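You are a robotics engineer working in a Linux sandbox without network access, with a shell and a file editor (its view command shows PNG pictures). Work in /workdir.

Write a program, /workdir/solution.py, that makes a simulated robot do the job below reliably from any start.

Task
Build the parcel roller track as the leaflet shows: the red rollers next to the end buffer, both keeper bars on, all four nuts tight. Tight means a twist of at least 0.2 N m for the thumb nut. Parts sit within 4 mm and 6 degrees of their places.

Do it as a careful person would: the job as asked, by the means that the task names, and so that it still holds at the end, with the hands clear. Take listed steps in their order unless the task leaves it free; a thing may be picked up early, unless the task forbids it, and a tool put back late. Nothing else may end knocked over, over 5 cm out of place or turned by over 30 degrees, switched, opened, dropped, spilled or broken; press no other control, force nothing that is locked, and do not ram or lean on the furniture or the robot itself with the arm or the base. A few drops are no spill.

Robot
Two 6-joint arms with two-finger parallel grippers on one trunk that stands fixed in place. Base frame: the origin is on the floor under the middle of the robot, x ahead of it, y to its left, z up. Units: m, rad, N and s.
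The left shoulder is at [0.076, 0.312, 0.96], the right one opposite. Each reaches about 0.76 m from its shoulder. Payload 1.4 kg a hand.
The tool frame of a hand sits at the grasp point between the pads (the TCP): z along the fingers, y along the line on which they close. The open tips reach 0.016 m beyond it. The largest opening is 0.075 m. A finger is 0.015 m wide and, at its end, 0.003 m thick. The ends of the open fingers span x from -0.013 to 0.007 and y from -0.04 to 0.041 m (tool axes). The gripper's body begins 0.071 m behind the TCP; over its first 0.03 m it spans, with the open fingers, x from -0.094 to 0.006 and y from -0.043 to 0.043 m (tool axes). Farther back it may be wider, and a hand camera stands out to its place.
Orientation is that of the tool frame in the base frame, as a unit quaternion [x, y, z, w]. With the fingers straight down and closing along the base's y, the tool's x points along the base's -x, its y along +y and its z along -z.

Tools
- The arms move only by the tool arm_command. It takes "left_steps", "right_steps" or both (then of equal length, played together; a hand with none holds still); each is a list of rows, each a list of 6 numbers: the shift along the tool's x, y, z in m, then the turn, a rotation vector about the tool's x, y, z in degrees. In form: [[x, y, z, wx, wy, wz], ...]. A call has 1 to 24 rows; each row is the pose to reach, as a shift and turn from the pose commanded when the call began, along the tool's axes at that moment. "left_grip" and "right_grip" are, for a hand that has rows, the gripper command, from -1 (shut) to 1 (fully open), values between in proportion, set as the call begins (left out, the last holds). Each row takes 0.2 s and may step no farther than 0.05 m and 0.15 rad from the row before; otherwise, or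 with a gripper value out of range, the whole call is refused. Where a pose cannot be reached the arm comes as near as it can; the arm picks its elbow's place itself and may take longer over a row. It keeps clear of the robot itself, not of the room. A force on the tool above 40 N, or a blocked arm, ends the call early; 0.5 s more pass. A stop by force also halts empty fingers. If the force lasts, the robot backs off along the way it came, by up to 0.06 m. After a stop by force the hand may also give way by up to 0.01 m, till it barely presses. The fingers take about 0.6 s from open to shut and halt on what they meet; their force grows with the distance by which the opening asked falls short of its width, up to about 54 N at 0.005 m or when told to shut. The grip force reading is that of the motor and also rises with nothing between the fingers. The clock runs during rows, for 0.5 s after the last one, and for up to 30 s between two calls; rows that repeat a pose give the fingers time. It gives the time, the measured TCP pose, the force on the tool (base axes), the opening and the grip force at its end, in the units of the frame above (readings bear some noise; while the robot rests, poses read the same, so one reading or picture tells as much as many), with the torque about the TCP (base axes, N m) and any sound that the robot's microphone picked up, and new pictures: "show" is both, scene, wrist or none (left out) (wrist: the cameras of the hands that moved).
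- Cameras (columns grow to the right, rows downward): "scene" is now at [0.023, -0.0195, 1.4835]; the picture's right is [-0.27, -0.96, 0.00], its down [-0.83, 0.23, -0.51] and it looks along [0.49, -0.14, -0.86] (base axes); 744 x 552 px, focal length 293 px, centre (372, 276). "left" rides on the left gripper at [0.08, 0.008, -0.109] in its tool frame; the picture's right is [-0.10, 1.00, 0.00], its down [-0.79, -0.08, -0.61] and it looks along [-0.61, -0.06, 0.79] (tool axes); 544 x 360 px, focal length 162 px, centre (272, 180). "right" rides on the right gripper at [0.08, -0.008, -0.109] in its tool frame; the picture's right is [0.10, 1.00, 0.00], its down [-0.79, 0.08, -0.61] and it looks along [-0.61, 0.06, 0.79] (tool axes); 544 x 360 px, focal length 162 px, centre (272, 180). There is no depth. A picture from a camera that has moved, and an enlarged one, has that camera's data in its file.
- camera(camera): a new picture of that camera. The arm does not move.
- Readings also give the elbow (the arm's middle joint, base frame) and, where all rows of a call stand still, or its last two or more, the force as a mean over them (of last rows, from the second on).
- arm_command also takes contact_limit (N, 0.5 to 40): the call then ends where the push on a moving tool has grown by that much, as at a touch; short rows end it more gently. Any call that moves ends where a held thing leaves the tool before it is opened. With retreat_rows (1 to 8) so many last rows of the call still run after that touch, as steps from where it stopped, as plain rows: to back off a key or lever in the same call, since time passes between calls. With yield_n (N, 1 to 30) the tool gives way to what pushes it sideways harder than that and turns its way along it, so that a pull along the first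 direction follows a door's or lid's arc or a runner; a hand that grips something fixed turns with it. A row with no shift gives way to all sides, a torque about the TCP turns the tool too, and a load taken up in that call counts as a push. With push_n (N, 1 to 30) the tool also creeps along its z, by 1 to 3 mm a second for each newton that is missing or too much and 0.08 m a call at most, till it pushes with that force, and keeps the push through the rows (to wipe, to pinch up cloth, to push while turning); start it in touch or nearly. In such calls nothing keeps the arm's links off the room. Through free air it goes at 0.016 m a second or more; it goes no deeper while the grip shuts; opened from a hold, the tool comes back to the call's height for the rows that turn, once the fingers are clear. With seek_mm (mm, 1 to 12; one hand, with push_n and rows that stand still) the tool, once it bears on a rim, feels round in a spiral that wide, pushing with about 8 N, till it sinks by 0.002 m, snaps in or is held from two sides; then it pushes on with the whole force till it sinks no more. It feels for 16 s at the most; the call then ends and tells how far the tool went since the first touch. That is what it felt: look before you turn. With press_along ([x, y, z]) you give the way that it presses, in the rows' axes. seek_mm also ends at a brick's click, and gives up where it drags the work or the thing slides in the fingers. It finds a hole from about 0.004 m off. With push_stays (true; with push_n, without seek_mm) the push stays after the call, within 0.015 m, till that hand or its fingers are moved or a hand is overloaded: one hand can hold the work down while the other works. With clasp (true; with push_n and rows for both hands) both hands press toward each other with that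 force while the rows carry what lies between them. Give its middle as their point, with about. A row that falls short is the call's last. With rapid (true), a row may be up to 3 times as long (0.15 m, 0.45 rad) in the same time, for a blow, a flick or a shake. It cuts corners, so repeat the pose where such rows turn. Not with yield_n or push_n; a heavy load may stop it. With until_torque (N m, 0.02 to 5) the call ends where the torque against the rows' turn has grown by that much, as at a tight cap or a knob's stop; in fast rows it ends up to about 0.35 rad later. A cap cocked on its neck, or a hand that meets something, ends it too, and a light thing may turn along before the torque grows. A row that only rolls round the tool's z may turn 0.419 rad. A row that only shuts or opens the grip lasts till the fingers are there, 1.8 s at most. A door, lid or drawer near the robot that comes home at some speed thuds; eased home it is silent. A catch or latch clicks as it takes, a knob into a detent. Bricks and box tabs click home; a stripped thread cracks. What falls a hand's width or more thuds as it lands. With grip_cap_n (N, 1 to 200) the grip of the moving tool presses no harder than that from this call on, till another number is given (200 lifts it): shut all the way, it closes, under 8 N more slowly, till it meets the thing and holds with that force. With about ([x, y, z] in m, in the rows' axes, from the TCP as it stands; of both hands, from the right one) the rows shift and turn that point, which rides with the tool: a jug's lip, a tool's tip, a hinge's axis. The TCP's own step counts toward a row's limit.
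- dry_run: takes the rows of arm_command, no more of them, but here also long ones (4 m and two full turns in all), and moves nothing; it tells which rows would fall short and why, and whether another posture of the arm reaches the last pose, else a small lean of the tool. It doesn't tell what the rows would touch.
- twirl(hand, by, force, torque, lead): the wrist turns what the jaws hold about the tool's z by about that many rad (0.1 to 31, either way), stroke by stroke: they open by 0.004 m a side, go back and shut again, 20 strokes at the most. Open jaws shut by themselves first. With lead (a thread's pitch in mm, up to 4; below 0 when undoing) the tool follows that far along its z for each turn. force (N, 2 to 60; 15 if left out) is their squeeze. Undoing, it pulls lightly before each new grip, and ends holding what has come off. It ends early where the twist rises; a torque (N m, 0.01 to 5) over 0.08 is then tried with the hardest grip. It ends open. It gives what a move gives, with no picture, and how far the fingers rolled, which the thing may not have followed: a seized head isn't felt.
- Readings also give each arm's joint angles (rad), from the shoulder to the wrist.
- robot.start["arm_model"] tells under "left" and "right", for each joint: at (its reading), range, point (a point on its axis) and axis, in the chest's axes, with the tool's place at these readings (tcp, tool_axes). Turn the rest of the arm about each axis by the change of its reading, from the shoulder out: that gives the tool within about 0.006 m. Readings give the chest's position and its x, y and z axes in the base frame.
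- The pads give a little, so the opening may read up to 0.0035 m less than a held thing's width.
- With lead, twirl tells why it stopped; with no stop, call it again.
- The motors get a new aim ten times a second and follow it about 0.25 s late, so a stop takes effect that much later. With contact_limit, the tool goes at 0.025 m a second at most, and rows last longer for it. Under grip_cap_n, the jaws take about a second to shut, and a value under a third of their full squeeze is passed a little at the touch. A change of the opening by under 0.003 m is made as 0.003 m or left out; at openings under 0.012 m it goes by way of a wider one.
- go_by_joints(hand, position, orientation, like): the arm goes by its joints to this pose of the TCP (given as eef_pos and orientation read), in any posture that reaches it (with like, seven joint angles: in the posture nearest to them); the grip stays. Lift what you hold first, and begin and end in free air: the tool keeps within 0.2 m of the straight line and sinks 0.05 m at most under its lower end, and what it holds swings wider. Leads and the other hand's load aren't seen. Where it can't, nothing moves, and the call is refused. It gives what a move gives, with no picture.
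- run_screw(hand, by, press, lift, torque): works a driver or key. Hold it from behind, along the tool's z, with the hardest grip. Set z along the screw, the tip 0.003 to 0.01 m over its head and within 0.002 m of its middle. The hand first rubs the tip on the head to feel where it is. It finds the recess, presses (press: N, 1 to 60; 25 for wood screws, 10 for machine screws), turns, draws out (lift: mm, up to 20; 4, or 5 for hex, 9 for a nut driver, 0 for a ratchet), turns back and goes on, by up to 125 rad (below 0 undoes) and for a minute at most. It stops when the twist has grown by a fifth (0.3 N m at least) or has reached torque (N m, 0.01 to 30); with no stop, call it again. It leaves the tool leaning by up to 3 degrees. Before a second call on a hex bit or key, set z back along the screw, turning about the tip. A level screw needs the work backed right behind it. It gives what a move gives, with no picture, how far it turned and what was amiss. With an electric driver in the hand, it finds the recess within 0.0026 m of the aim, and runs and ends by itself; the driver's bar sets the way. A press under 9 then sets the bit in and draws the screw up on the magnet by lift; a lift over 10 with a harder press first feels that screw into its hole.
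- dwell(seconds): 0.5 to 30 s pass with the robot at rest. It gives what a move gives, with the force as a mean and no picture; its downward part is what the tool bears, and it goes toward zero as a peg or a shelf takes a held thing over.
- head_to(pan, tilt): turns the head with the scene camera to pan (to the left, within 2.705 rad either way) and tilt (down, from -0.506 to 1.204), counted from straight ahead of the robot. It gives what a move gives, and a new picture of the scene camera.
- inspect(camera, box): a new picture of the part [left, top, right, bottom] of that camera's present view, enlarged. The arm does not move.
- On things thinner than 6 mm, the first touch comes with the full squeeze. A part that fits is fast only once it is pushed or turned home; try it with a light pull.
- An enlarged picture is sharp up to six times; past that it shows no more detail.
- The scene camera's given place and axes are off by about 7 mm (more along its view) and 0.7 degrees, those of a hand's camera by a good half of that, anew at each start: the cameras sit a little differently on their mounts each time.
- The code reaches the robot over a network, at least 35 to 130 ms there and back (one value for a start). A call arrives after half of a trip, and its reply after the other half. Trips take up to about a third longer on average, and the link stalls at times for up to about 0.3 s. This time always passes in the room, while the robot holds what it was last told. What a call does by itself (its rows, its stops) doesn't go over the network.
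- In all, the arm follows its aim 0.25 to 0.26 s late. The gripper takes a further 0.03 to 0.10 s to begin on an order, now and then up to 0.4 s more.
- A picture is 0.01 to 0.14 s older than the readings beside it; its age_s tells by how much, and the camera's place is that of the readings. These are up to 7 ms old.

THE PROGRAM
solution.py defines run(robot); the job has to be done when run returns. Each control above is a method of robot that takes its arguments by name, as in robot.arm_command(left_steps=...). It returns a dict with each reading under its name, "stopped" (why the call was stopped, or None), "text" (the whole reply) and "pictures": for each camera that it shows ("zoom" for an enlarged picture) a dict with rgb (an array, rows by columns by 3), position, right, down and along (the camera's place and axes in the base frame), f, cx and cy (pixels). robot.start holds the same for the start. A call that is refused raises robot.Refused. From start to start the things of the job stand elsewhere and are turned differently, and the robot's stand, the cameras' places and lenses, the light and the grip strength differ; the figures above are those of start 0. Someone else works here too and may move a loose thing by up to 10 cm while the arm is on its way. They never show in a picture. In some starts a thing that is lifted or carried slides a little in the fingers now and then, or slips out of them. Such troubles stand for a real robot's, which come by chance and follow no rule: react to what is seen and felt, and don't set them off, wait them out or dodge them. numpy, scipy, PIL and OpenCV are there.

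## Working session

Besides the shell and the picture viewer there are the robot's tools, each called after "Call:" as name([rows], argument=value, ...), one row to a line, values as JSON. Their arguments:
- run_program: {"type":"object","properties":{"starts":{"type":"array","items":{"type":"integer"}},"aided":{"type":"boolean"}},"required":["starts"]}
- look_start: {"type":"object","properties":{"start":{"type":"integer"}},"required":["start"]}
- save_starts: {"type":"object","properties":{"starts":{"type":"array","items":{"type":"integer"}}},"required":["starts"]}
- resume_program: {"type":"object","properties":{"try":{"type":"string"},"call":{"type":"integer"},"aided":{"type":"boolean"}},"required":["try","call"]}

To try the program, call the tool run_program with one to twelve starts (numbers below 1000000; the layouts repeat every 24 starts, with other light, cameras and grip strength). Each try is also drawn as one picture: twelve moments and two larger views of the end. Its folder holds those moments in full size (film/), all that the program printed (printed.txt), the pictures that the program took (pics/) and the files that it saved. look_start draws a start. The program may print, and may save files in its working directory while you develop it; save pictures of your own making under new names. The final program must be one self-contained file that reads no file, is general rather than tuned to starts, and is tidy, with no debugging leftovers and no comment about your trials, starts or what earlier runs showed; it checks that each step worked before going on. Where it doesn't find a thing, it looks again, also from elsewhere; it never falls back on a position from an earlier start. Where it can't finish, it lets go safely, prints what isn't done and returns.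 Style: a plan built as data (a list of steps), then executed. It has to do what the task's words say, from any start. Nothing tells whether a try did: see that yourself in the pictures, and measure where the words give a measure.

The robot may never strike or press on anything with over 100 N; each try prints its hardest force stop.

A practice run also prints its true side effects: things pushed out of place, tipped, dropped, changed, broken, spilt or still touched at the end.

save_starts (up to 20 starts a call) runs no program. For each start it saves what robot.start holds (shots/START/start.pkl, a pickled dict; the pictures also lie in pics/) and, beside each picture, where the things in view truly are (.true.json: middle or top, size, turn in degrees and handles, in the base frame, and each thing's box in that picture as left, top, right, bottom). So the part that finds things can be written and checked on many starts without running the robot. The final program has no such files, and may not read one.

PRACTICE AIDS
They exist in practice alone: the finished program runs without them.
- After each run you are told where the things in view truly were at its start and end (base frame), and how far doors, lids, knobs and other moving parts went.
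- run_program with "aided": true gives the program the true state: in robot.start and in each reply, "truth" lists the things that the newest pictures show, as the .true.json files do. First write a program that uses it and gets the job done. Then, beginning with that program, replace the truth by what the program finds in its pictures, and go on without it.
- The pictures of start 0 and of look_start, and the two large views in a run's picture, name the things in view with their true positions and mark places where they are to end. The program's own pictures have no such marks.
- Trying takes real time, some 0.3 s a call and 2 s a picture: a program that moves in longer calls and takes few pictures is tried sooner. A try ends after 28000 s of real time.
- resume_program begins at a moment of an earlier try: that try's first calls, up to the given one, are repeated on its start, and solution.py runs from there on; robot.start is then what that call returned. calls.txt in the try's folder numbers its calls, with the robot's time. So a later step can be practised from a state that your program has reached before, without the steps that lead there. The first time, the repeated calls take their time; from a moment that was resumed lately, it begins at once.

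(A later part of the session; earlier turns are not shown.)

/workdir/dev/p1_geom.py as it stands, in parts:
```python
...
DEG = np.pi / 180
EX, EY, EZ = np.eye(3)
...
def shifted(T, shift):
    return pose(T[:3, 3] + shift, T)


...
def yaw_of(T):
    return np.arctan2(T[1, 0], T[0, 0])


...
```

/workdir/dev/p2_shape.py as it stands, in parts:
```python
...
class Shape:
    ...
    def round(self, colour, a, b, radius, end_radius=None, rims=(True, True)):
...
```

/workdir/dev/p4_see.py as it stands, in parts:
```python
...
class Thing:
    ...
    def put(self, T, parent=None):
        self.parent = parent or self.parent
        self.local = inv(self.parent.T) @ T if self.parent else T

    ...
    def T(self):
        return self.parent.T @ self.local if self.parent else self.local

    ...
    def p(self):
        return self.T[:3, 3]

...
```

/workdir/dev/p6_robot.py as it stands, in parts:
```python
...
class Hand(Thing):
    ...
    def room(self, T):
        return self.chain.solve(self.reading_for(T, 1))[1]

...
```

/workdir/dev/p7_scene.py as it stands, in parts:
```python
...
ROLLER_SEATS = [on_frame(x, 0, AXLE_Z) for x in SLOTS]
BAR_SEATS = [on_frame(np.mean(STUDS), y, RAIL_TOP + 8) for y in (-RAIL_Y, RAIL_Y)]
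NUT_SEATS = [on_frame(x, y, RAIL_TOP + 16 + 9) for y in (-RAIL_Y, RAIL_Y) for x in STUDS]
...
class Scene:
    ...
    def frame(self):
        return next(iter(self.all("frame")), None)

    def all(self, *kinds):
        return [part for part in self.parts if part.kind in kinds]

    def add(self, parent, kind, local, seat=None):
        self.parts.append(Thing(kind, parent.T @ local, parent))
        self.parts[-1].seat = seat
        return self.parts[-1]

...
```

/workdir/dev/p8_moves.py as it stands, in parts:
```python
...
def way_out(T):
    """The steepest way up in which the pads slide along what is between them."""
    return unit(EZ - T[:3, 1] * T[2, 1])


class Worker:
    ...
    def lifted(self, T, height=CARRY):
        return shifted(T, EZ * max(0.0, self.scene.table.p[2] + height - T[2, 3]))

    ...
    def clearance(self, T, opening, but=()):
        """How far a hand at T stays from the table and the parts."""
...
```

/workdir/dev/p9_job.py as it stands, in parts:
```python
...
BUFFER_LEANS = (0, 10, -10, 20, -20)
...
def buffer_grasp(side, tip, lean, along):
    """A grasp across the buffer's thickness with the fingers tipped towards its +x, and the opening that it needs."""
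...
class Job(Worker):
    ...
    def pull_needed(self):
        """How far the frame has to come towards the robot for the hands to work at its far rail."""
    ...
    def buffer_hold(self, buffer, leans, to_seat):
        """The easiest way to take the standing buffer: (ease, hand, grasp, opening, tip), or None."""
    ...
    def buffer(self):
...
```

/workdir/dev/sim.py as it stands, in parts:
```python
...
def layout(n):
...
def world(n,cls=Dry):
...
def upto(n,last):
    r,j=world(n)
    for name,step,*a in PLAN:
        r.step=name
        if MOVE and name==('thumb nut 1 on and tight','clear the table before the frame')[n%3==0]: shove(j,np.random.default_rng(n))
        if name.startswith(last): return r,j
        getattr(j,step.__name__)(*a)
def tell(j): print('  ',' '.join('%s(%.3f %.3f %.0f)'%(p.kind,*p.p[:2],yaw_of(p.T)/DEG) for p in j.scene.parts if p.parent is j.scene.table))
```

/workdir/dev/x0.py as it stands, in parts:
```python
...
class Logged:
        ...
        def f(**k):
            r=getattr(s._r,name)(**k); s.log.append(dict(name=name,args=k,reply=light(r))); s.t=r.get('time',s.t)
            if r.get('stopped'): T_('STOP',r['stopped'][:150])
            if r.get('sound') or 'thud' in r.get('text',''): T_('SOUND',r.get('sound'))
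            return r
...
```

```bash
cd /workdir/dev && tail -n +291 p9_job.py
```

```text
            return frame.shape.distance(apply(inv(frame.T), points)).min() if pull else np.inf

        def from_bars(point):
            return min((bar.shape.distance(apply(inv(bar.T), [point]))[0] for bar in bars), default=np.inf)

        self.move_nuts_aside(from_bars)
        for bar in [bar for bar in bars if bar.fallen][:1] or bars[1:]:
            if bar.fallen or bar.parent is scene.table and berth(apply(bar.T, bar.shape.points)) < 0.036:
                rests = [on_frame(np.mean(STUDS), y * np.sign(near[1, 3]), AXLE_Z + 14.1 + 8) for y in (25, 33, 40)]
                self.set_down(bar, frame, self.take_bar(bar, *rests))
                self.see(self.hands, bar)
        self.move_nuts_aside(lambda point: min(berth(point[None]), from_bars(point)))

    def bar(self, which):
        frame, seat = self.scene.frame, self.bar_seats()[which == "far"]
        bar = self.scene.at(frame, seat)
        if bar and bar.seat is not None:
            return
        if bar:
            seat = self.take_bar(bar, seat)
            bar.origin = None
        else:
            bar = one_of(self.loose_bars(), "keeper bar")
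            seat = self.take_bar(bar, seat)
            self.onto_pins(bar, seat, (STUD_TOP - RAIL_TOP) * MM)
        self.slide_down(bar, seat)
        self.let_go(bar, frame, seat)
        self.see(self.hands, bar)
        if standing_out(bar, seat) > 2.5 * MM:
            raise Trouble("a keeper bar is not down on its rail")
        bar.seat = seat

    def pull_frame(self):
        """Draws the frame nearer by the bar on its near studs, until the far studs are within reach."""
        frame, pull = self.scene.frame, self.pull_needed()
        if pull > 0.005 and not self.scene.at(frame, self.bar_seats()[1]):
            bar = self.scene.at(frame, self.bar_seats()[0])
            seat = self.take_bar(bar, self.bar_seats()[0])
            goals, bar.origin = self.goals(bar, frame, seat, 0.0), None
            for _ in range(25):
                left = {hand: (hand.p - T[:3, 3])[0] + pull + 0.003 for hand, T in goals.items()}
                if max(left.values()) < 0.004:
                    break
                ahead = max(0.0, np.mean(list(left.values())) - 0.015)
                self.step_to({hand: shifted(T, (ahead - pull - 0.003) * EX) for hand, T in goals.items()}, speed=0.04)
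            self.body.move({hand: [hand.read] for hand in self.hands}, speed=0.05)
            bar.follow()
            moved = bar.T @ inv(seat)
            frame.put(flat_pose([*moved[:2, 3], frame.p[2]], yaw_of(moved)))
            self.let_go(bar, frame, seat)
            bar.seat = seat
            self.see(self.hands, frame, bar)

    def stroke_range(self, hand, place, lean):
        """The longest run of yaws in which a hand can work at a nut's place: its lowest and its highest."""
        yaws = np.arange(-150, 151, 5) * DEG
        ok = [min(hand.room(nut_grasp(place + EZ * rise, yaw, lean)) for rise in (0, 0.03)) > 0.014 for yaw in yaws]
        runs = np.flatnonzero(np.diff(np.r_[0, ok, 0])).reshape(-1, 2)
        return yaws[max(runs, key=np.ptp) - (0, 1)] if len(runs) else np.zeros(2)

    def nut_work(self, seat):
        """The hand for a nut's seat, its lean, and the yaws at which its strokes begin and end."""
        place, options = (self.scene.frame.T @ seat)[:3, 3], []
        for hand, lean in product(self.hands, NUT_LEANS):
            yaws, own_end = self.stroke_range(hand, place, lean), hand.outward * (place - self.scene.frame.p)[1] > 0
            room = min(hand.room(nut_grasp(place + 0.03 * EZ, yaws.mean(), lean)), 0.04)
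            options.append((min(np.ptp(yaws) / DEG, 190) - lean / 2 + 30 * own_end + 800 * room, hand, lean, yaws))
        _, hand, lean, yaws = max(options, key=first_of)
        half = min(np.ptp(yaws), np.pi) / 2
        if half < 15 * DEG:
            raise Trouble("a stud is out of reach")
        return hand, lean, yaws.mean() + half, yaws.mean() - half

    def loose_nuts(self):
        return [nut for nut in self.scene.all("nut") if nut.parent is self.scene.table]

    def nut_hold(self, hands, leans, nuts):
        """The easiest way to take one of the upright nuts: (ease, hand, nut, the hand's pose), or None."""
        options = []
        for hand, nut, lean, yaw in product(hands, nuts, leans, NUT_YAWS):
            T = nut_grasp(nut.p, yaw, lean)
            ease = self.ease(hand, T, NUT_OPENING, [nut])
            if ease is not None:
                options.append((ease - abs(yaw) / 2 - 5 * length(nut.p - hand.chain.base), hand, nut, T))
        return max(options, key=first_of, default=None)

    def take_nut(self, hold):
        if not hold:
            raise Trouble("no hand reaches a nut")
        _, hand, nut, T = hold
        self.take(nut, {hand: inv(nut.T) @ T}, NUT_OPENING, NUT_WIDTH, 0.03)
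        return nut

    def move_nut(self, nuts, allowed):
        """Stands one of the nuts on the nearest free spot that is allowed."""
        nut = self.take_nut(self.nut_hold(self.hands, (0, *NUT_LEANS), nuts))
        hands = list(nut.grips)
        self.set_down(nut, self.scene.table, self.free_place(nut, allowed))
        self.see(hands, nut)

    def move_nuts_aside(self, berth):
        """Moves the nuts that stand too near to something; berth tells how far a point is from that."""
        for nut in self.loose_nuts():
            if berth(nut.p) < 0.032:
                self.move_nut([nut], lambda spot: berth(spot) > 0.045)

    def fetch_nut(self, hand, lean):
        """Takes a nut with that lean of the hand. If none stands where it can, one is moved there first."""
        def handy(spot):
            eases = (self.ease(hand, nut_grasp(spot + 0.009 * EZ, yaw, lean), NUT_OPENING) for yaw in NUT_YAWS)
            return any(ease is not None and ease > -1.5 for ease in eases)

        nuts = self.loose_nuts()
        if one_of(nuts, "thumb nut") and not self.nut_hold([hand], [lean], nuts):
            self.move_nut(nuts, handy)
        return self.take_nut(self.nut_hold([hand], [lean], nuts))

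    def turn_over(self, nut):
        """Takes a fallen nut across its axis and sets it down on the table, as nearly upright as the hand can lean."""
        heading = np.arctan2(nut.T[1, 2], nut.T[0, 2])
        yaws = NUT_YAWS if abs(nut.T[2, 2]) > 0.97 else (wrap(heading), wrap(heading + np.pi))
        options = []
        for hand, yaw, lean in product(self.hands, yaws, TURNING_LEANS):
            T = pose(nut.p, tool_turn(yaw, lean)) @ pose(-0.013 * EZ)
            ease = self.ease(hand, T, NUT_OPENING, [nut])
            if ease is not None:
                ends = [tool_turn(np.copysign(np.pi / 2, yaw), end) @ (inv(T) @ nut.T)[:3, :3] for end in TURNING_LEANS]
                R = max(ends, key=lambda end: end[2, 2])
                options.append((ease - np.arccos(min(R[2, 2], 1)) / (8 * DEG) - abs(lean), hand, nut, T, R))
        *hold, R = max(options, key=first_of, default=[None])
        self.take_nut(hold)
        place = self.free_place(nut, lambda spot: self.scene.room_at(spot[None])[0] > 0.05, R)
        self.set_down(nut, self.scene.table, place)
        nut.fallen = True

    def nut(self, index):
        frame, seat = self.scene.frame, NUT_SEATS[index]
        nut = self.scene.at(frame, seat)
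        if nut and index in self.tight:
            return
        self.tight.discard(index)
        hand, lean, begin, end = self.nut_work(seat)
        if nut:
            self.travel({hand: nut_grasp(nut.p + 0.03 * EZ, (begin + end) / 2, lean)}, opening=NUT_OPENING)
        else:
            nut = self.fetch_nut(hand, lean)
            spin = (begin + end) / 2 - yaw_of(frame.T @ seat @ nut.grips[hand] @ pose(R=DOWN))
            self.onto_pins(nut, seat @ flat_pose((0, 0, 0), spin), (STUD_TOP - RAIL_TOP - 16) * MM)
            self.let_go(nut, frame, back=0.002)
            nut.local, nut.seat = shifted(seat, EZ * (nut.local - seat)[2, 3]), seat
        self.screw_down(hand, nut, seat, lean, begin, end)
        self.tight.add(index)
        self.withdraw([hand], 0.035)

    def screw_down(self, hand, nut, seat, lean, begin, end):
        """Turns a nut, half a stroke and then stroke by stroke, until it sits on the bar and stands a firm twist."""
        def yaw():
            return yaw_of(hand.T @ pose(R=DOWN))

        def arc(last, rise):
            angles = np.linspace(yaw(), last, int(abs(last - yaw()) / 0.27) + 2)[1:]
            return [hand.reading_for(nut_grasp(nut.p + rise * EZ, angle, lean)) for angle in angles]

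        def height():
            return (nut.local - seat)[2, 3]

        free, turned, snug = [0.1], 0.0, False
        for stroke in range(80):
            if stroke < 2 or stroke % 4 == 0 or snug:
                self.see([hand], nut, zoom_on=nut if snug else None)
            first = begin if stroke else (begin + end) / 2
            self.settle({hand: nut_grasp(nut.p, first, lean)}, doubt((2.5, 2.5, 1.5), 2), 3)
            start = hand.aim
            self.grip([hand], 0)
            if abs(hand.opening - NUT_WIDTH) > 0.004:
                raise Trouble("the fingers did not shut on the nut")
            tight = snug and self.twist(hand, nut, np.median(free) + TWIST)
            snug = not tight and bool(self.body.move({hand: arc(end, -0.001)}, until_torque=0.2))
            free += [] if snug else [hand.torque[2]]
            self.grip([hand], NUT_OPENING)
            if tight:
                return
            turned += first - yaw()
            sunk = np.clip(PITCH * (first - yaw()) / (2 * np.pi), 0, max(height(), 0))
            nut.local = shifted(nut.local, -sunk * EZ)
            if turned > 2 * np.pi * 10:
                break
            if stroke < 1:
                self.see([hand], nut)
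            way_back = arc(begin, 0.002)
            self.body.move({hand: way_back[:-1] + [shifted(start, -sunk * EZ)] if stroke else way_back})
        raise Trouble("a nut does not get tight")

    def twist(self, hand, nut, torque):
        """Turns a nut on in small steps. Tells whether the twist reached that torque."""
        for _ in range(7):
            centre = apply(hand.aim @ inv(hand.T), nut.p)
            self.body.play({hand: [pose(centre, turn(-EZ * 5 * DEG)) @ pose(-centre) @ hand.aim]})
            if hand.torque[2] > torque:
                return True
        return False

    def buffer_hold(self, buffer, leans, to_seat):
        """The easiest way to take the standing buffer: (ease, hand, grasp, opening, tip), or None."""
        best = None
        for tip, lean, along, side, hand in product(range(0, 60, 4), leans, (0, -15, 15), (-1, 1), self.hands):
            base = -tip / 8 - abs(lean) / 12 - abs(along) / 25
            if best and base <= best[0]:
                continue
            tip *= np.sign(buffer.T[:3, 0] @ (buffer.p - hand.chain.base))
            G, opening = buffer_grasp(side, tip, lean, along)
            T, upright = buffer.T @ G, pose(R=turn(EY * tip * DEG)) @ G
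            ease = self.ease(hand, T, opening, [buffer])
            way_in = (shifted(T, back * way_out(T)) for back in (0.012, 0.025, 0.037, 0.05))
            if ease is None or any(self.ease(hand, step, opening, [buffer]) is None for step in way_in):
                continue
            if to_seat:
                ends = [self.ease(hand, self.scene.frame.T @ seat @ upright, BUFFER_OPENING, [buffer]) for seat in BUFFER_SEATS]
                ease += max((end for end in ends if end is not None), default=-np.inf)
            if base + ease > (best[0] if best else -np.inf):
                best = base + ease, hand, G, opening, tip
        return best

    def take_buffer(self, buffer, hold):
        """Takes the buffer, with the fingers tipped as far as the reach needs. The pads then turn it towards their plane."""
        if not hold:
            raise Trouble("no hand reaches the end buffer")
        _, hand, G, opening, tip = hold
        self.take(buffer, {hand: G}, opening, BUFFER_WIDTH, 0.05, askew=opening - BUFFER_OPENING)
        way = np.sign(tip) or 1
        rest = way * np.clip((hand.opening + 0.001 - BUFFER_WIDTH) / 0.02, 0, abs(tip) * DEG)
        edge, across = np.array([11 * way, 0, 25]) * MM, way * turn(-EY * tip * DEG) @ EX
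        onto_pad = across * (hand.opening / 2 - across @ (edge - buffer.grips[hand][:3, 3]))
        buffer.put(buffer.T @ pose(edge + onto_pad, turn(EY * (rest - tip * DEG))) @ pose(-edge))
        buffer.hold([hand])
        hand.last_open = BUFFER_OPENING
        self.withdraw([hand], 0.05)
        self.see([hand], buffer, zoom_on=buffer)
        return hand

    def fetch_buffer(self, buffer):
        """Takes the buffer in a grip that suits its pins. If it stands too far off for that, brings it nearer first."""
        hold = self.buffer_hold(buffer, BUFFER_LEANS, True)
        if not hold:
            hand = self.take_buffer(buffer, self.buffer_hold(buffer, (*BUFFER_LEANS, 35, -35, 50), False))
            base = self.nearest_hand((self.scene.frame.T @ BUFFER_SEAT)[:3, 3]).chain.base
            place = self.free_place(buffer, lambda spot: length((spot - base)[:2]) < 0.48)
            self.set_down(buffer, self.scene.table, place)
            self.see([hand], buffer)
            hold = self.buffer_hold(buffer, BUFFER_LEANS, True)
        return self.take_buffer(buffer, hold)

    def buffer(self):
        frame = self.scene.frame
        if not self.scene.at(frame, BUFFER_SEAT):
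            buffer = one_of(self.scene.all("buffer"), "end buffer")
            hand = self.fetch_buffer(buffer)
            seat = max(BUFFER_SEATS, key=lambda seat: hand.room(frame.T @ seat @ buffer.grips[hand]))
            self.onto_pins(buffer, seat, (PIN_TOP - TIE_TOP) * MM)
            self.slide_down(buffer, seat)
            self.let_go(buffer, frame, seat, 0.045)
            self.see([hand], buffer, zoom_on=buffer)
```

```bash
sleep 420; cat /tmp/simA.txt /tmp/simB.txt | cut -c1-330; pgrep -f sim.py
```

```text
12 0.548 -0.158 rollers 10 shove(0.47,-0.43) bar 0:-35,0:0 bar 0:-20,0:-10 pull 90 bar 0:-20,0:-20 bar -0:-35,0:-20 n l10/180 n r10/180 n l35/125 n r10/180 buffer 32:-20 | 12s 
13 0.584 -0.022 rollers 10 bar 0:-35,0:-35 bar 0:0,0:0 pull 100 bar 0:-20,0:-20 bar 0:-35,0:-35 shove(0.41,-0.36) n l10/180 n r10/180 n l30/160 n r30/160 buffer 56:-0 | 11s 
14 0.531 -0.045 rollers 10 bar 0:0,0:0 bar 0:-10,0:0 pull 50 bar 0:-20,0:-20 bar 0:-25,0:-30 shove(0.34,0.20) n l10/180 n r10/180 n l20/165 n r20/170 buffer 40:-0 | 10s 
15 0.544 -0.124 rollers 10 shove(0.42,-0.49) n bar -0:-20,0:0 bar 8:0,-8:0 pull 70 bar 0:-20,0:-20 bar 0:-35,0:-20 n l10/180 n r10/180 n l35/140 n r20/180 buffer 36:-0 | 11s 
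16 0.533 -0.179 rollers 10 n bar 0:-35,0:0 bar 0:-20,0:0 pull 80 bar 0:-20,0:-20 bar 0:-35,0:-20 shove(0.50,-0.42) n l10/180 n r10/180 n l35/120 n r10/180 buffer 24:0 | 11s 
17 0.525 -0.077 rollers 10 bar 0:0,0:0 pull 45 bar 0:-20,0:-20 bar 0:-35,0:-35 shove(0.35,-0.30) n l10/180 n r10/180 n l35/140 n r20/180 buffer 28:0 | 9s 
18 0.542 -0.138 rollers 10 shove(0.43,-0.55) bar 0:-35,0:0 bar 0:0,0:0 pull 70 bar 0:-20,0:-20 bar 0:-35,0:-20 n l10/180 n r10/180 n l35/130 n r20/180 buffer -28:-20 | 11s 
19 0.548 -0.140 rollers 10 bar 0:-35,0:0 bar 0:-10,0:0 pull 75 bar 0:-20,0:-20 bar 0:-35,0:-20 shove(0.46,-0.41) n l10/180 n r10/180 n l35/130 n r20/180 buffer -40:-20 | 11s 
20 0.534 -0.173 rollers 10 bar 0:-35,0:0 n bar 0:-10,0:0 pull 65 bar 0:-20,0:-20 bar 0:-35,0:-20 shove(0.36,-0.47) n l10/180 n r10/180 n l35/120 n r10/180 buffer -28:-20 | 11s 
21 0.538 -0.044 rollers 10 shove(0.34,0.24) bar 0:0,0:0 bar 0:0,0:0 pull 55 bar 0:-20,0:-20 bar 0:-35,0:-30 n l10/180 n r10/180 n l30/150 n r10/180 buffer -36:-20 | 10s 
22 0.526 -0.181 rollers 10 bar 0:-35,0:0 n bar 0:-10,0:0 pull 75 bar 0:-20,0:-20 bar 0:-35,0:-20 shove(0.39,-0.50) n l10/180 n r10/180 n l35/120 n r10/180 buffer 28:-0 | 12s 
23 0.539 -0.172 rollers 9 bar 0:-35,0:0 bar 0:-20,0:0 pull 85 bar 0:-20,0:-20 bar 0:-35,0:-20 shove(0.35,0.10) n l10/180 n r10/180 n l35/120 n r10/180 buffer -28:-0 | 10s 
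24 0.532 -0.074 rollers 10 shove(0.41,0.30) bar 0:-10,0:0 n bar -0:-10,0:0 pull 55 bar 0:-20,0:-20 bar 0:-35,0:-20 n l10/180 n r10/180 n l35/145 n r20/180 buffer 28:0 | 11s 
25 0.520 -0.152 rollers 10 bar 0:0,0:0 pull 55 bar 0:-20,0:-20 bar -0:-35,0:0 shove(0.40,-0.40) n l10/180 n r10/180 n l35/125 n r10/180 buffer 24:-0 | 10s 
26 0.527 -0.185 rollers 10 bar 0:-35,0:0 bar -0:-10,0:0 pull 75 bar 0:-20,0:-20 bar 0:-35,0:-20 shove(0.38,-0.59) n l10/180 n r10/180 n l35/120 n r10/180 buffer -32:-10 | 11s 
27 0.529 -0.173 rollers 10 shove(0.38,0.16) bar 0:-20,0:0 bar 8:0,-8:0 pull 55 bar 0:-20,0:-20 bar 0:-35,0:-10 n l10/180 n r10/180 n l35/125 n r20/180 buffer 24:-0 | 10s 
28 0.585 -0.032 rollers 10 bar 0:-35,0:-35 bar 8:0,-8:0 pull 90 bar 0:-20,0:-20 bar -0:-35,0:-35 shove(0.47,-0.29) n l10/180 n r10/180 n l35/160 n r30/155 buffer 40:-0 | 11s 
29 0.535 -0.086 rollers 10 n bar 0:-10,0:0 pull 55 bar 0:-20,0:-20 bar 0:-35,0:-20 shove(0.36,-0.37) n l10/180 n r10/180 n l35/150 n r20/180 buffer -28:-20 | 11s 
30 0.533 -0.180 rollers 10 shove(0.35,0.11) bar 0:-35,0:0 bar 0:-10,0:0 pull 75 bar 0:-20,0:-20 bar 0:-35,0:-20 n l10/180 n r10/180 n l35/120 n r10/180 buffer -32:-0 | 11s 
31 0.553 -0.052 rollers 10 bar 0:-10,0:0 bar 0:0,0:0 pull 65 bar 0:-20,0:-20 bar 0:-35,0:-30 shove(0.40,-0.29) n l10/180 n r10/180 n l30/150 n r10/180 buffer 36:-0 | 10s 
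32 0.537 -0.117 rollers 10 n bar 0:-20,0:0 n bar 0:0,0:0 pull 60 bar 0:-20,0:-20 bar 0:-35,-0:-20 shove(0.39,-0.46) n l10/180 n r10/180 n l35/135 n r20/180 buffer -32:-20 | 12s 
33 0.537 -0.000 rollers 10 shove(0.36,-0.27) n bar 0:0,0:-10 bar 0:-35,0:0 pull 60 bar 0:-20,0:-20 bar -0:-35,0:-35 n l10/180 n r10/180 n l30/155 n r30/150 | 12s FAIL end buffer: no hand reaches the end buffer
34 0.546 -0.147 rollers 10 n bar 0:-35,0:0 n bar 0:-10,0:-10 pull 85 bar 0:-20,0:-20 bar 0:-35,0:-20 shove(0.45,0.10) n l10/180 n r10/180 n l35/135 n r20/180 buffer -52:-20 | 13s 
35 0.534 0.006 rollers 10 n bar 0:0,0:0 pull 45 bar 0:-20,0:-20 bar 0:-35,0:-35 shove(0.48,0.26) n l10/180 n r10/180 n l30/160 n r30/150 buffer 32:-20 | 11s 
36 0.532 -0.003 rollers 10 shove(0.33,0.35) bar 0:-10,0:0 pull 50 bar 0:-20,0:-20 bar 0:-20,0:-35 n l10/180 n r10/180 n l20/180 n r30/155 buffer 32:0 | 9s 
37 0.540 -0.185 rollers 10 bar 0:-35,0:0 bar 0:-10,0:0 pull 80 bar 0:-20,0:-20 bar 0:-35,0:-20 shove(0.39,0.11) n l10/180 n r10/180 n l35/125 n r20/180 buffer -28:-0 | 11s 
38 0.527 -0.042 rollers 10 bar 0:0,0:0 bar 0:0,0:0 pull 50 bar 0:-20,0:-20 bar 0:-35,0:-30 shove(0.40,0.30) n l10/180 n r10/180 n l30/155 n r20/170 buffer 32:-0 | 10s 
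39 0.536 -0.170 rollers 10 shove(0.33,-0.53) bar 0:-35,0:0 bar 0:-10,0:0 pull 75 bar 0:-20,0:-20 bar 0:-35,0:-20 n l10/180 n r10/180 n l35/120 n r20/180 buffer 28:-20 | 11s 
40 0.541 0.007 rollers 10 bar 0:0,0:-10 n bar 0:0,0:0 pull 65 bar 0:-20,0:-20 bar 0:-20,0:-35 shove(0.35,-0.35) n l10/180 n r10/180 n l20/180 n r30/150 buffer 36:-10 | 11s 
41 0.581 -0.172 rollers 10 n bar 0:-35,0:0 bar 0:-35,0:0 pull 110 bar 0:-25,0:-20 bar 0:-35,0:-10 shove(0.43,-0.47) n l10/180 n r10/180 n l35/125 n r20/180 buffer -56:-20 | 12s 
42 0.533 -0.011 rollers 10 shove(0.46,0.25) bar 0:0,0:0 pull 45 bar 0:-20,0:-20 bar 0:-35,-0:-35 n l10/180 n r10/180 n l30/155 n r30/155 buffer -40:0 | 10s 
43 0.521 -0.196 rollers 10 bar 0:-35,0:0 bar -0:-10,0:0 pull 65 bar 0:-20,0:-20 bar 0:-35,0:-20 shove(0.40,-0.48) n l10/180 n r10/180 n l35/125 n r10/180 buffer 32:-0 | 11s 
44 0.528 -0.111 rollers 10 bar 0:0,0:-10 pull 50 bar 0:-20,0:-20 bar 0:-35,0:0 shove(0.34,-0.27) n l10/180 n r10/180 n l35/135 n r20/180 buffer -32:-0 | 10s 
45 0.536 -0.032 rollers 10 shove(0.41,-0.43) n bar 0:0,0:0 n bar 0:0,0:0 pull 55 bar 0:-20,0:-20 bar 0:-30,0:-35 n l10/180 n r10/180 n l20/165 n r20/160 buffer 44:-0 | 12s 
46 0.553 -0.140 rollers 10 n bar 0:-35,0:0 bar 0:0,0:0 pull 75 bar 0:-20,0:-20 bar 0:-35,0:-10 shove(0.35,-0.46) n l10/180 n r10/180 n l35/135 n r20/180 buffer 32:0 | 11s 
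47 0.543 -0.098 rollers 10 bar 0:-20,0:0 bar 0:0,0:0 pull 60 bar 0:-20,0:-20 bar 0:-35,0:-20 shove(0.52,0.15) n l10/180 n r10/180 n l35/135 n r20/180 buffer -28:-0 | 10s 
48 0.538 -0.087 rollers 10 shove(0.43,0.20) bar -0:-20,0:0 n bar 0:0,0:0 pull 60 bar 0:-20,0:-20 bar -0:-35,0:-20 n l10/180 n r10/180 n l30/140 n r20/180 buffer 36:-0 | 11s 
49 0.538 -0.114 rollers 10 bar 0:-20,0:0 n bar 0:0,0:0 pull 55 bar 0:-20,0:-20 bar 0:-35,0:-20 shove(0.53,0.15) n l10/180 n r10/180 n l35/140 n r20/180 buffer 28:0 | 11s 
50 0.545 -0.079 rollers 10 bar 0:-20,0:0 bar 0:0,0:0 pull 70 bar 0:-20,0:-20 bar 0:-35,0:-20 shove(0.36,-0.42) n l10/180 n r10/180 n l30/150 n r20/180 buffer -40:-0 | 11s 
51 0.562 -0.144 rollers 10 shove(0.39,0.25) bar 0:-35,0:0 bar 0:-20,0:0 pull 100 bar 0:-20,0:-20 bar 0:-35,0:-20 n l10/180 n r10/180 n l35/135 n r10/180 buffer -44:-0 | 12s 
52 0.537 -0.086 rollers 10 bar 0:-20,0:0 bar 0:-20,0:0 pull 60 bar 0:-20,0:-20 bar 0:-35,0:-20 shove(0.45,-0.40) n l10/180 n r10/180 n l30/140 n r10/180 buffer -36:-0 | 11s 
53 0.542 -0.127 rollers 10 bar 0:-35,0:0 n bar 0:-35,0:0 pull 75 bar 0:-20,0:-20 bar 0:-35,0:-20 shove(0.44,-0.50) n l10/180 n r10/180 n l35/130 n r10/180 buffer -36:-0 | 12s 
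54 0.536 -0.182 rollers 10 shove(0.40,0.12) bar 0:-35,0:0 bar 0:-20,0:0 pull 75 bar 0:-20,0:-20 bar 0:-35,0:-20 n l10/180 n r10/180 n l35/120 n r20/180 buffer -28:0 | 11s 
55 0.546 -0.152 rollers 10 bar -0:-35,0:0 bar 0:-10,0:0 pull 80 bar 0:-20,0:-20 bar 0:-35,0:-20 shove(0.39,-0.55) n l10/180 n r10/180 n l35/125 n r10/180 buffer -36:-0 | 11s 
56 0.521 0.016 rollers 10 bar 0:0,0:0 pull 40 bar 0:-20,0:-20 bar 0:-35,0:-35 shove(0.41,0.44) n l10/180 n r10/180 n l10/180 n r30/150 buffer -36:-20 | 10s 
57 0.534 -0.015 rollers 10 shove(0.34,0.28) bar 0:0,0:0 bar 0:0,0:0 pull 55 bar 0:-20,0:-20 bar 0:-30,0:-35 n l10/180 n r10/180 n l20/165 n r30/155 buffer 32:0 | 11s 
58 0.546 -0.147 rollers 10 bar 0:-35,0:0 bar -0:-35,0:0 pull 75 bar 0:-20,0:-20 bar -0:-35,0:-20 shove(0.35,-0.40) n l10/180 n r10/180 n l35/125 n r20/180 buffer -36:0 | 11s 
59 0.545 -0.174 rollers 10 n bar 0:-35,0:0 bar 0:-10,0:0 pull 80 bar 0:-20,0:-20 bar 0:-35,0:-20 shove(0.48,-0.57) n l10/180 n r10/180 n l35/125 n r10/180 buffer -36:-20 | 12s 
```

```bash
cd /workdir/dev && export OMP_NUM_THREADS=1 OPENBLAS_NUM_THREADS=1; tail -n +80 sim.py; cat > t_tmp.py <<'E'
import sys; sys.argv=['x','[]']
exec(open('sim.py').read())
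for n in list(range(12))+[33,13,41,34]:
    L=layout(n); b=[T for k,T in L if k=='buffer'][0]; f=[T for k,T in L if k=='frame'][0]
    print(n,f[:2,3].round(3),b[:2,3].round(3),(b-f)[:2,3].round(3),round(yaw_of(b)/DEG))
E
python3 t_tmp.py
```

```text
    if ERR:
        for h in j.hands:
            h.error=rng.normal(size=18)*Hand.SPREAD*np.r_[[0.8]*6,[0.4]*6,[0]*6]; h.note(r.r)
    return r,j
ERR=int(os.environ.get('ERR',0)); MOVE=int(os.environ.get('MOVE',0))
def shove(j,rng):
    sc=j.scene; nuts=j.loose_nuts()
    if not nuts: return
    nut=nuts[rng.integers(len(nuts))]; old=nut.local; sc.parts.remove(nut)
    for _ in range(100):
        a=rng.uniform(0,6.283); T=shifted(old,rng.uniform(0.04,0.1)*np.array([np.cos(a),np.sin(a),0]))
        if sc.room_at(apply(sc.table.T,[T[:3,3]]))[0]>0.025: nut.local=T; break
    sc.parts.append(nut); j.log.append('shove(%.2f,%.2f)'%tuple(nut.p[:2]))
def go(n):
    r,j=world(n); t=time.time(); fail=''
    for name,step,*a in PLAN:
        r.step=name
        if MOVE and name==('thumb nut 1 on and tight','clear the table before the frame')[n%3==0]: shove(j,np.random.default_rng(n))
        try: getattr(j,step.__name__)(*a)
        except Trouble as e: fail=f'FAIL {name}: {e}'; break
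    print(n,'%.3f %.3f'%tuple(layout(n)[0][1][:2,3]),'rollers',j.rollers,' '.join(j.log),'| %.0fs'%(time.time()-t),fail)
    for (st,k),v in r.notes.items():
        if not (st.startswith('draw') and k.split()[-1] in('frame','steel','red') or 'keeper' in st and 'hand hits frame' in k and v>-0.0006): print('      ',st,':',k,'%.1f'%(v*1e3))
if __name__=='__main__':
    for n in eval(sys.argv[1]): go(n)
def upto(n,last):
    r,j=world(n)
    for name,step,*a in PLAN:
        r.step=name
        if MOVE and name==('thumb nut 1 on and tight','clear the table before the frame')[n%3==0]: shove(j,np.random.default_rng(n))
        if name.startswith(last): return r,j
        getattr(j,step.__name__)(*a)
def tell(j): print('  ',' '.join('%s(%.3f %.3f %.0f)'%(p.kind,*p.p[:2],yaw_of(p.T)/DEG) for p in j.scene.parts if p.parent is j.scene.table))
0 [ 0.544 -0.114] [ 0.687 -0.3  ] [ 0.143 -0.185] -170
1 [ 0.533 -0.044] [ 0.686 -0.2  ] [ 0.153 -0.156] 157
2 [ 0.523 -0.052] [ 0.662 -0.066] [ 0.139 -0.013] -170
3 [ 0.547 -0.108] [ 0.696 -0.263] [ 0.148 -0.155] 138
4 [ 0.542 -0.133] [ 0.662 -0.396] [ 0.12  -0.262] -175
5 [ 0.535 -0.104] [ 0.648 -0.22 ] [ 0.113 -0.115] 178
6 [ 0.544 -0.057] [ 0.715 -0.14 ] [ 0.171 -0.083] 174
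7 [ 0.543 -0.117] [ 0.723 -0.315] [ 0.18  -0.199] 176
8 [ 0.525 -0.169] [ 0.649 -0.334] [ 0.124 -0.164] -166
9 [ 0.544 -0.197] [ 0.693 -0.289] [ 0.149 -0.093] 178
10 [0.539 0.003] [ 0.696 -0.162] [ 0.158 -0.165] -145
11 [ 0.59  -0.051] [ 0.748 -0.21 ] [ 0.158 -0.159] -162
33 [ 0.537 -0.   ] [ 0.701 -0.06 ] [ 0.164 -0.06 ] -43
13 [ 0.584 -0.022] [ 0.749 -0.037] [ 0.164 -0.015] 3
41 [ 0.581 -0.172] [ 0.759 -0.201] [ 0.178 -0.028] -40
34 [ 0.546 -0.147] [ 0.726 -0.179] [ 0.18  -0.033] -35
```

```bash
cd /workdir/dev && export OMP_NUM_THREADS=1 OPENBLAS_NUM_THREADS=1; cat > t_tmp.py <<'E'
import sys; sys.argv=['x','[]']
exec(open('sim.py').read())
r,j=upto(33,'end buffer'); tell(j)
b=j.scene.all('buffer')[0]
print([h.chain.base for h in j.hands])
out=[]
for tip,lean,along,side,hand in product(range(0,64,4),range(-70,71,10),(0,-15,15,-30,30,-40,40),(-1,1),j.hands):
    tip*=np.sign(b.T[:3,0]@(b.p-hand.chain.base))
    G,op=buffer_grasp(side,tip,lean,along); T=b.T@G
    reach=min(hand.room(T),hand.room(j.lifted(T))+0.004)
    if reach>0.0:
        out.append((round(reach*1e3,1),round(j.clearance(T,op,[b])*1e3,1),tip,lean,along,side,hand.side))
out.sort(reverse=True)
print(len(out))
for o in out[:60]: print(o)
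E
ERR=1 MOVE=1 python3 t_tmp.py
```

```text
   frame(0.477 -0.000 -90) rack(0.530 0.363 -100) rack(0.606 -0.355 -110) buffer(0.701 -0.060 -43)
[array([0.06  , 0.3   , 0.9192]), array([ 0.06  , -0.3   ,  0.9192])]
504
(np.float64(102.9), np.float64(-10.5), np.float64(60.0), 60, -40, 1, 'right')
(np.float64(102.9), np.float64(-37.0), np.float64(44.0), 70, -40, 1, 'right')
(np.float64(102.0), np.float64(-12.0), np.float64(56.0), 60, -40, 1, 'right')
(np.float64(100.8), np.float64(-34.0), np.float64(48.0), 70, -40, 1, 'right')
(np.float64(100.6), np.float64(-13.6), np.float64(52.0), 60, -40, 1, 'right')
(np.float64(100.6), np.float64(-39.8), np.float64(40.0), 70, -40, 1, 'right')
(np.float64(98.5), np.float64(-15.1), np.float64(48.0), 60, -40, 1, 'right')
(np.float64(98.0), np.float64(-42.5), np.float64(36.0), 70, -40, 1, 'right')
(np.float64(97.9), np.float64(-31.0), np.float64(52.0), 70, -30, 1, 'right')
(np.float64(96.4), np.float64(-34.0), np.float64(48.0), 70, -30, 1, 'right')
(np.float64(96.0), np.float64(-16.6), np.float64(44.0), 60, -40, 1, 'right')
(np.float64(95.2), np.float64(-45.0), np.float64(32.0), 70, -40, 1, 'right')
(np.float64(94.5), np.float64(-37.0), np.float64(44.0), 70, -30, 1, 'right')
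(np.float64(94.1), np.float64(-10.5), np.float64(60.0), 60, -30, 1, 'right')
(np.float64(93.9), np.float64(-31.0), np.float64(52.0), 70, -40, 1, 'right')
(np.float64(93.3), np.float64(-12.0), np.float64(56.0), 60, -30, 1, 'right')
(np.float64(93.0), np.float64(-18.1), np.float64(40.0), 60, -40, 1, 'right')
(np.float64(92.6), np.float64(-27.8), np.float64(56.0), 70, -30, 1, 'right')
(np.float64(92.3), np.float64(-39.8), np.float64(40.0), 70, -30, 1, 'right')
(np.float64(92.0), np.float64(-47.2), np.float64(28.0), 70, -40, 1, 'right')
(np.float64(91.8), np.float64(-13.6), np.float64(52.0), 60, -30, 1, 'right')
(np.float64(89.8), np.float64(-15.1), np.float64(48.0), 60, -30, 1, 'right')
(np.float64(89.7), np.float64(-42.5), np.float64(36.0), 70, -30, 1, 'right')
(np.float64(89.6), np.float64(-13.5), np.float64(60.0), 50, -40, 1, 'right')
(np.float64(89.5), np.float64(-19.6), np.float64(36.0), 60, -40, 1, 'right')
(np.float64(88.7), np.float64(-49.2), np.float64(24.0), 70, -40, 1, 'right')
(np.float64(88.2), np.float64(-12.8), np.float64(56.0), 50, -40, 1, 'right')
(np.float64(87.3), np.float64(-16.6), np.float64(44.0), 60, -30, 1, 'right')
(np.float64(86.9), np.float64(-45.0), np.float64(32.0), 70, -30, 1, 'right')
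(np.float64(86.8), np.float64(-27.8), np.float64(56.0), 70, -40, 1, 'right')
(np.float64(86.7), np.float64(-24.6), np.float64(60.0), 70, -15, 1, 'right')
(np.float64(86.1), np.float64(-12.0), np.float64(52.0), 50, -40, 1, 'right')
(np.float64(86.1), np.float64(-27.8), np.float64(56.0), 70, -15, 1, 'right')
(np.float64(85.7), np.float64(-20.9), np.float64(32.0), 60, -40, 1, 'right')
(np.float64(85.6), np.float64(-24.6), np.float64(60.0), 70, -30, 1, 'right')
(np.float64(85.2), np.float64(-51.0), np.float64(20.0), 70, -40, 1, 'right')
(np.float64(85.1), np.float64(-31.0), np.float64(52.0), 70, -15, 1, 'right')
(np.float64(84.3), np.float64(-18.1), np.float64(40.0), 60, -30, 1, 'right')
(np.float64(83.8), np.float64(-47.2), np.float64(28.0), 70, -30, 1, 'right')
(np.float64(83.7), np.float64(-34.0), np.float64(48.0), 70, -15, 1, 'right')
(np.float64(83.4), np.float64(-11.4), np.float64(48.0), 50, -40, 1, 'right')
(np.float64(81.8), np.float64(-37.0), np.float64(44.0), 70, -15, 1, 'right')
(np.float64(81.6), np.float64(-22.2), np.float64(28.0), 60, -40, 1, 'right')
(np.float64(81.6), np.float64(-52.3), np.float64(16.0), 70, -40, 1, 'right')
(np.float64(80.9), np.float64(-10.5), np.float64(60.0), 60, -15, 1, 'right')
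(np.float64(80.9), np.float64(-19.6), np.float64(36.0), 60, -30, 1, 'right')
(np.float64(80.5), np.float64(-12.0), np.float64(60.0), 50, -30, 1, 'right')
(np.float64(80.5), np.float64(-49.2), np.float64(24.0), 70, -30, 1, 'right')
(np.float64(80.1), np.float64(-11.7), np.float64(44.0), 50, -40, 1, 'right')
(np.float64(80.0), np.float64(-12.0), np.float64(56.0), 60, -15, 1, 'right')
(np.float64(79.8), np.float64(-24.6), np.float64(60.0), 70, -40, 1, 'right')
(np.float64(79.7), np.float64(-39.8), np.float64(40.0), 70, -15, 1, 'right')
(np.float64(79.1), np.float64(-12.2), np.float64(56.0), 50, -30, 1, 'right')
(np.float64(78.6), np.float64(-13.6), np.float64(52.0), 60, -15, 1, 'right')
(np.float64(78.3), np.float64(-51.9), np.float64(12.0), 70, -40, 1, 'right')
(np.float64(77.3), np.float64(-23.3), np.float64(24.0), 60, -40, 1, 'right')
(np.float64(77.2), np.float64(-20.9), np.float64(32.0), 60, -30, 1, 'right')
(np.float64(77.2), np.float64(-42.5), np.float64(36.0), 70, -15, 1, 'right')
(np.float64(77.1), np.float64(-12.3), np.float64(52.0), 50, -30, 1, 'right')
(np.float64(77.1), np.float64(-51.0), np.float64(20.0), 70, -30, 1, 'right')
```

```bash
cd /workdir/dev && export OMP_NUM_THREADS=1 OPENBLAS_NUM_THREADS=1; cat > t_tmp.py <<'E'
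import sys; sys.argv=['x','[]']
exec(open('sim.py').read())
r,j=upto(33,'end buffer'); tell(j)
b=j.scene.all('buffer')[0]
out=[]
for tip,lean,along,side,hand in product(range(0,64,4),range(-60,61,5),(0,-15,15,-30,30,-40,40),(-1,1),j.hands):
    tip*=int(np.sign(b.T[:3,0]@(b.p-hand.chain.base)))
    G,op=buffer_grasp(side,tip,lean,along); T=b.T@G
    reach=min(hand.room(T),hand.room(j.lifted(T))+0.004)
    if reach>0.0:
        c=j.clearance(T,op,[b])
        if c>0: out.append((float(round(reach*1e3,1)),float(round(c*1e3,1)),tip,lean,along,side,hand.side))
out.sort(reverse=True)
print(len(out))
for o in out[:25]: print(o)
print([o for o in out if abs(o[4])<=15][:10])
print([o for o in out if abs(o[4])==30][:10])
E
ERR=1 MOVE=1 python3 t_tmp.py
```

```text
   frame(0.477 -0.000 -90) rack(0.530 0.363 -100) rack(0.606 -0.355 -110) buffer(0.701 -0.060 -43)
112
(53.3, 3.6, 60, 50, 0, 1, 'right')
(51.9, 3.7, 56, 50, 0, 1, 'right')
(49.9, 3.8, 52, 50, 0, 1, 'right')
(47.2, 3.8, 48, 50, 0, 1, 'right')
(44.1, 3.7, 44, 50, 0, 1, 'right')
(40.4, 3.5, 40, 50, 0, 1, 'right')
(39.6, 3.6, 60, 50, 15, 1, 'right')
(38.2, 3.7, 56, 50, 15, 1, 'right')
(36.4, 3.3, 36, 50, 0, 1, 'right')
(36.2, 3.8, 52, 50, 15, 1, 'right')
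(33.6, 3.8, 48, 50, 15, 1, 'right')
(32.0, 2.9, 32, 50, 0, 1, 'right')
(30.5, 3.7, 44, 50, 15, 1, 'right')
(29.5, 7.1, 60, 45, 15, 1, 'right')
(27.8, 6.8, 56, 45, 15, 1, 'right')
(27.3, 2.3, 28, 50, 0, 1, 'right')
(27.0, 3.5, 40, 50, 15, 1, 'right')
(26.0, 3.6, 60, 50, 30, 1, 'right')
(25.5, 6.6, 52, 45, 15, 1, 'right')
(24.6, 3.7, 56, 50, 30, 1, 'right')
(23.0, 3.3, 36, 50, 15, 1, 'right')
(22.6, 3.8, 52, 50, 30, 1, 'right')
(22.5, 6.3, 48, 45, 15, 1, 'right')
(22.2, 1.6, 24, 50, 0, 1, 'right')
(20.1, 3.8, 48, 50, 30, 1, 'right')
[(53.3, 3.6, 60, 50, 0, 1, 'right'), (51.9, 3.7, 56, 50, 0, 1, 'right'), (49.9, 3.8, 52, 50, 0, 1, 'right'), (47.2, 3.8, 48, 50, 0, 1, 'right'), (44.1, 3.7, 44, 50, 0, 1, 'right'), (40.4, 3.5, 40, 50, 0, 1, 'right'), (39.6, 3.6, 60, 50, 15, 1, 'right'), (38.2, 3.7, 56, 50, 15, 1, 'right'), (36.4, 3.3, 36, 50, 0, 1, 'right'), (36.2, 3.8, 52, 50, 15, 1, 'right')]
[(26.0, 3.6, 60, 50, 30, 1, 'right'), (24.6, 3.7, 56, 50, 30, 1, 'right'), (22.6, 3.8, 52, 50, 30, 1, 'right'), (20.1, 3.8, 48, 50, 30, 1, 'right'), (17.0, 3.7, 44, 50, 30, 1, 'right'), (15.8, 7.1, 60, 45, 30, 1, 'right'), (14.1, 6.8, 56, 45, 30, 1, 'right'), (13.6, 3.5, 40, 50, 30, 1, 'right'), (11.8, 6.6, 52, 45, 30, 1, 'right'), (9.7, 3.3, 36, 50, 30, 1, 'right')]
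```

```bash
cd /workdir/dev && export OMP_NUM_THREADS=1 OPENBLAS_NUM_THREADS=1; cat > t_tmp.py <<'E'
import sys; sys.argv=['x','[]']
exec(open('sim.py').read())
r,j=upto(33,'end buffer'); tell(j)
b=j.scene.all('buffer')[0]
h=j.buffer_hold(b, (*BUFFER_LEANS, 35, -35, 50), False); print(h and (h[0],h[1].side,h[3:]))
import traceback
try: j.buffer()
except Trouble: traceback.print_exc()
tell(j); print(j.log)
E
ERR=1 MOVE=1 python3 t_tmp.py
```

```text
   frame(0.477 -0.000 -90) rack(0.530 0.363 -100) rack(0.606 -0.355 -110) buffer(0.701 -0.060 -43)
None
   frame(0.477 -0.000 -90) rack(0.530 0.363 -100) rack(0.606 -0.355 -110) buffer(0.701 -0.060 -43)
['shove(0.36,-0.27)', 'n', 'bar 0:0,0:-10', 'bar 0:-35,0:0', 'pull 60', 'bar 0:-20,0:-20', 'bar -0:-35,0:-35', 'n', 'l10/180', 'n', 'r10/180', 'n', 'l30/155', 'n', 'r30/150']Traceback (most recent call last):
  File "/workdir/dev/t_tmp.py", line 7, in <module>
    try: j.buffer()
         ~~~~~~~~^^
  File "/workdir/dev/p9_job.py", line 547, in buffer
    hand = self.fetch_buffer(buffer)
  File "/workdir/dev/p9_job.py", line 535, in fetch_buffer
    hand = self.take_buffer(buffer, self.buffer_hold(buffer, (*BUFFER_LEANS, 35, -35, 50), False))
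  File "/workdir/dev/p9_job.py", line 517, in take_buffer
    raise Trouble("no hand reaches the end buffer")
lib.Trouble: no hand reaches the end buffer
```

```bash
cd /workdir/dev && export OMP_NUM_THREADS=1 OPENBLAS_NUM_THREADS=1; cat > t_tmp.py <<'E'
import sys; sys.argv=['x','[]']
exec(open('sim.py').read())
r,j=upto(33,'end buffer'); tell(j)
b=j.scene.all('buffer')[0]; hand=j.hands[1]
for lean in (50,45,40):
  for tip in (-56,-40,-28,28,40,56):
    G,op=buffer_grasp(1,tip,lean,0); T=b.T@G
    print(lean,tip,way_out(T).round(2),[(round(hand.room(S)*1e3),round(hand.room(j.lifted(S))*1e3),round(j.clearance(S,op,[b])*1e3)) for S in (shifted(T,k*way_out(T)) for k in (0,0.012,0.025,0.037,0.05))])
E
ERR=1 MOVE=1 python3 t_tmp.py
```

```text
   frame(0.477 -0.000 -90) rack(0.530 0.363 -100) rack(0.606 -0.355 -110) buffer(0.701 -0.060 -43)
50 -56 [ 0.6  -0.57  0.56] [(-389, -386, 4), (-393, -391, 10), (-399, -397, 18), (-403, -402, 24), (-409, -408, 32)]
50 -40 [ 0.47 -0.44  0.77] [(-366, -366, 4), (-370, -370, 13), (-373, -374, 23), (-377, -378, 32), (-381, -382, 42)]
50 -28 [ 0.34 -0.32  0.88] [(-349, -351, 3), (-352, -354, 13), (-354, -357, 25), (-357, -359, 35), (-360, -362, 47)]
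50 28 [-0.34  0.32  0.88] [(27, 24, 2), (30, 26, -2), (33, 29, -6), (35, 31, -9), (37, 33, -13)]
50 40 [-0.47  0.44  0.77] [(40, 40, 4), (44, 43, -2), (47, 46, -8), (50, 49, -8), (53, 52, -12)]
50 56 [-0.6   0.57  0.56] [(52, 58, 4), (56, 61, -2), (60, 64, -10), (64, 67, -11), (67, 70, -11)]
45 -56 [ 0.6  -0.57  0.56] [(-379, -377, 7), (-384, -382, 14), (-389, -388, 21), (-395, -393, 28), (-400, -399, 35)]
45 -40 [ 0.47 -0.44  0.77] [(-355, -356, 6), (-358, -359, 15), (-362, -364, 25), (-366, -367, 34), (-371, -372, 44)]
45 -28 [ 0.34 -0.32  0.88] [(-336, -339, 5), (-339, -342, 16), (-342, -344, 27), (-344, -347, 38), (-348, -350, 49)]
45 28 [-0.34  0.32  0.88] [(14, 10, -2), (17, 12, -6), (19, 14, -7), (21, 16, -12), (22, 18, -5)]
45 40 [-0.47  0.44  0.77] [(29, 27, -3), (32, 30, -8), (35, 32, -10), (37, 35, -11), (40, 37, -9)]
45 56 [-0.6   0.57  0.56] [(42, 46, -3), (45, 49, -10), (49, 52, -10), (52, 54, -11), (56, 57, -12)]
40 -56 [ 0.6  -0.57  0.56] [(-369, -367, 7), (-374, -372, 13), (-379, -378, 21), (-385, -384, 27), (-390, -390, 35)]
40 -40 [ 0.47 -0.44  0.77] [(-342, -344, 6), (-346, -348, 15), (-350, -352, 25), (-354, -356, 34), (-359, -360, 44)]
40 -28 [ 0.34 -0.32  0.88] [(-322, -326, 5), (-324, -328, 16), (-328, -331, 27), (-331, -334, 38), (-334, -337, 49)]
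40 28 [-0.34  0.32  0.88] [(0, -6, -6), (2, -4, -7), (4, -2, -10), (5, 0, -3), (7, 2, 4)]
40 40 [-0.47  0.44  0.77] [(15, 12, -8), (18, 15, -9), (21, 17, -9), (23, 19, -8), (25, 22, 0)]
40 56 [-0.6   0.57  0.56] [(30, 32, -11), (33, 35, -10), (36, 38, -10), (39, 40, -11), (42, 42, -7)]
```

```bash
cd /workdir/dev && export OMP_NUM_THREADS=1 OPENBLAS_NUM_THREADS=1; cat > t_buf.py <<'E'
import sys; rng_=eval(sys.argv[1]); sys.argv=['x','[]']
exec(open('sim.py').read())
def built(n):
    r,j=world(n); sc=j.scene; f=sc.frame
    pull=j.pull_needed(); f.put(shifted(f.T,-(pull+0.002)*EX))
    sc.parts=sc.all('frame','rack','buffer')
    for k,seats in (('steel',ROLLER_SEATS),('bar',BAR_SEATS),('nut',NUT_SEATS)):
        for s in seats: sc.add(f,k,s,s)
    return r,j
if __name__=='__main__':
  for n in rng_:
    r,j=built(n); b=j.scene.all('buffer')[0]
    h=j.buffer_hold(b,BUFFER_LEANS,True)
    if not h:
        h=j.buffer_hold(b,(*BUFFER_LEANS,35,-35,50),False)
        print(n,j.scene.frame.p[:2].round(3),b.p[:2].round(3),round(yaw_of(b.T)/DEG),'FAIL' if not h else ('second',h[1].side,round(h[0],1),h[4]),flush=True)
E
(ERR=1 python3 t_buf.py "range(100,250)" > /tmp/bA.txt 2>&1 &); ERR=1 python3 t_buf.py "range(250,400)" > /tmp/bB.txt; sleep 10; cat /tmp/bA.txt /tmp/bB.txt
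```

```text
102 [ 0.491 -0.019] [ 0.7   -0.138] -34 ('second', 'right', -5.8, np.float64(8.0))
109 [ 0.488 -0.035] [ 0.711 -0.055] -33 ('second', 'right', np.float64(-8.9), np.float64(28.0))
158 [ 0.474 -0.069] [ 0.747 -0.132] -37 ('second', 'right', np.float64(-10.0), np.float64(44.0))
165 [ 0.48 -0.03] [ 0.703 -0.166] -41 ('second', 'right', -5.8, np.float64(8.0))
168 [ 0.474 -0.02 ] [ 0.701 -0.052] -41 ('second', 'right', np.float64(-11.1), np.float64(28.0))
195 [ 0.486 -0.028] [ 0.692 -0.129] -29 ('second', 'right', np.float64(-6.6), np.float64(28.0))
197 [ 0.479 -0.024] [ 0.738 -0.086] -33 ('second', 'right', np.float64(-10.0), np.float64(36.0))
202 [ 0.481 -0.021] [ 0.708 -0.118] -34 ('second', 'right', np.float64(-7.0), np.float64(12.0))
209 [ 0.476 -0.049] [ 0.679 -0.117] -36 FAIL
215 [0.485 0.019] [0.717 0.005] -44 ('second', 'left', np.float64(-9.2), np.float64(48.0))
266 [0.477 0.001] [ 0.681 -0.087] -40 ('second', 'left', np.float64(-10.0), np.float64(52.0))
309 [0.485 0.017] [ 0.654 -0.004] -5 ('second', 'left', np.float64(-8.1), np.float64(32.0))
339 [0.49  0.004] [ 0.674 -0.087] -22 ('second', 'right', np.float64(-6.1), np.float64(12.0))
344 [0.475 0.014] [ 0.691 -0.004] -27 ('second', 'left', -6.5, np.float64(52.0))
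391 [ 0.481 -0.079] [ 0.727 -0.122] -44 ('second', 'right', np.float64(-7.6), np.float64(12.0))
395 [ 0.487 -0.004] [ 0.683 -0.042] -18 ('second', 'left', np.float64(-7.3), np.float64(48.0))
396 [ 0.484 -0.025] [ 0.688 -0.13 ] -39 FAIL
```

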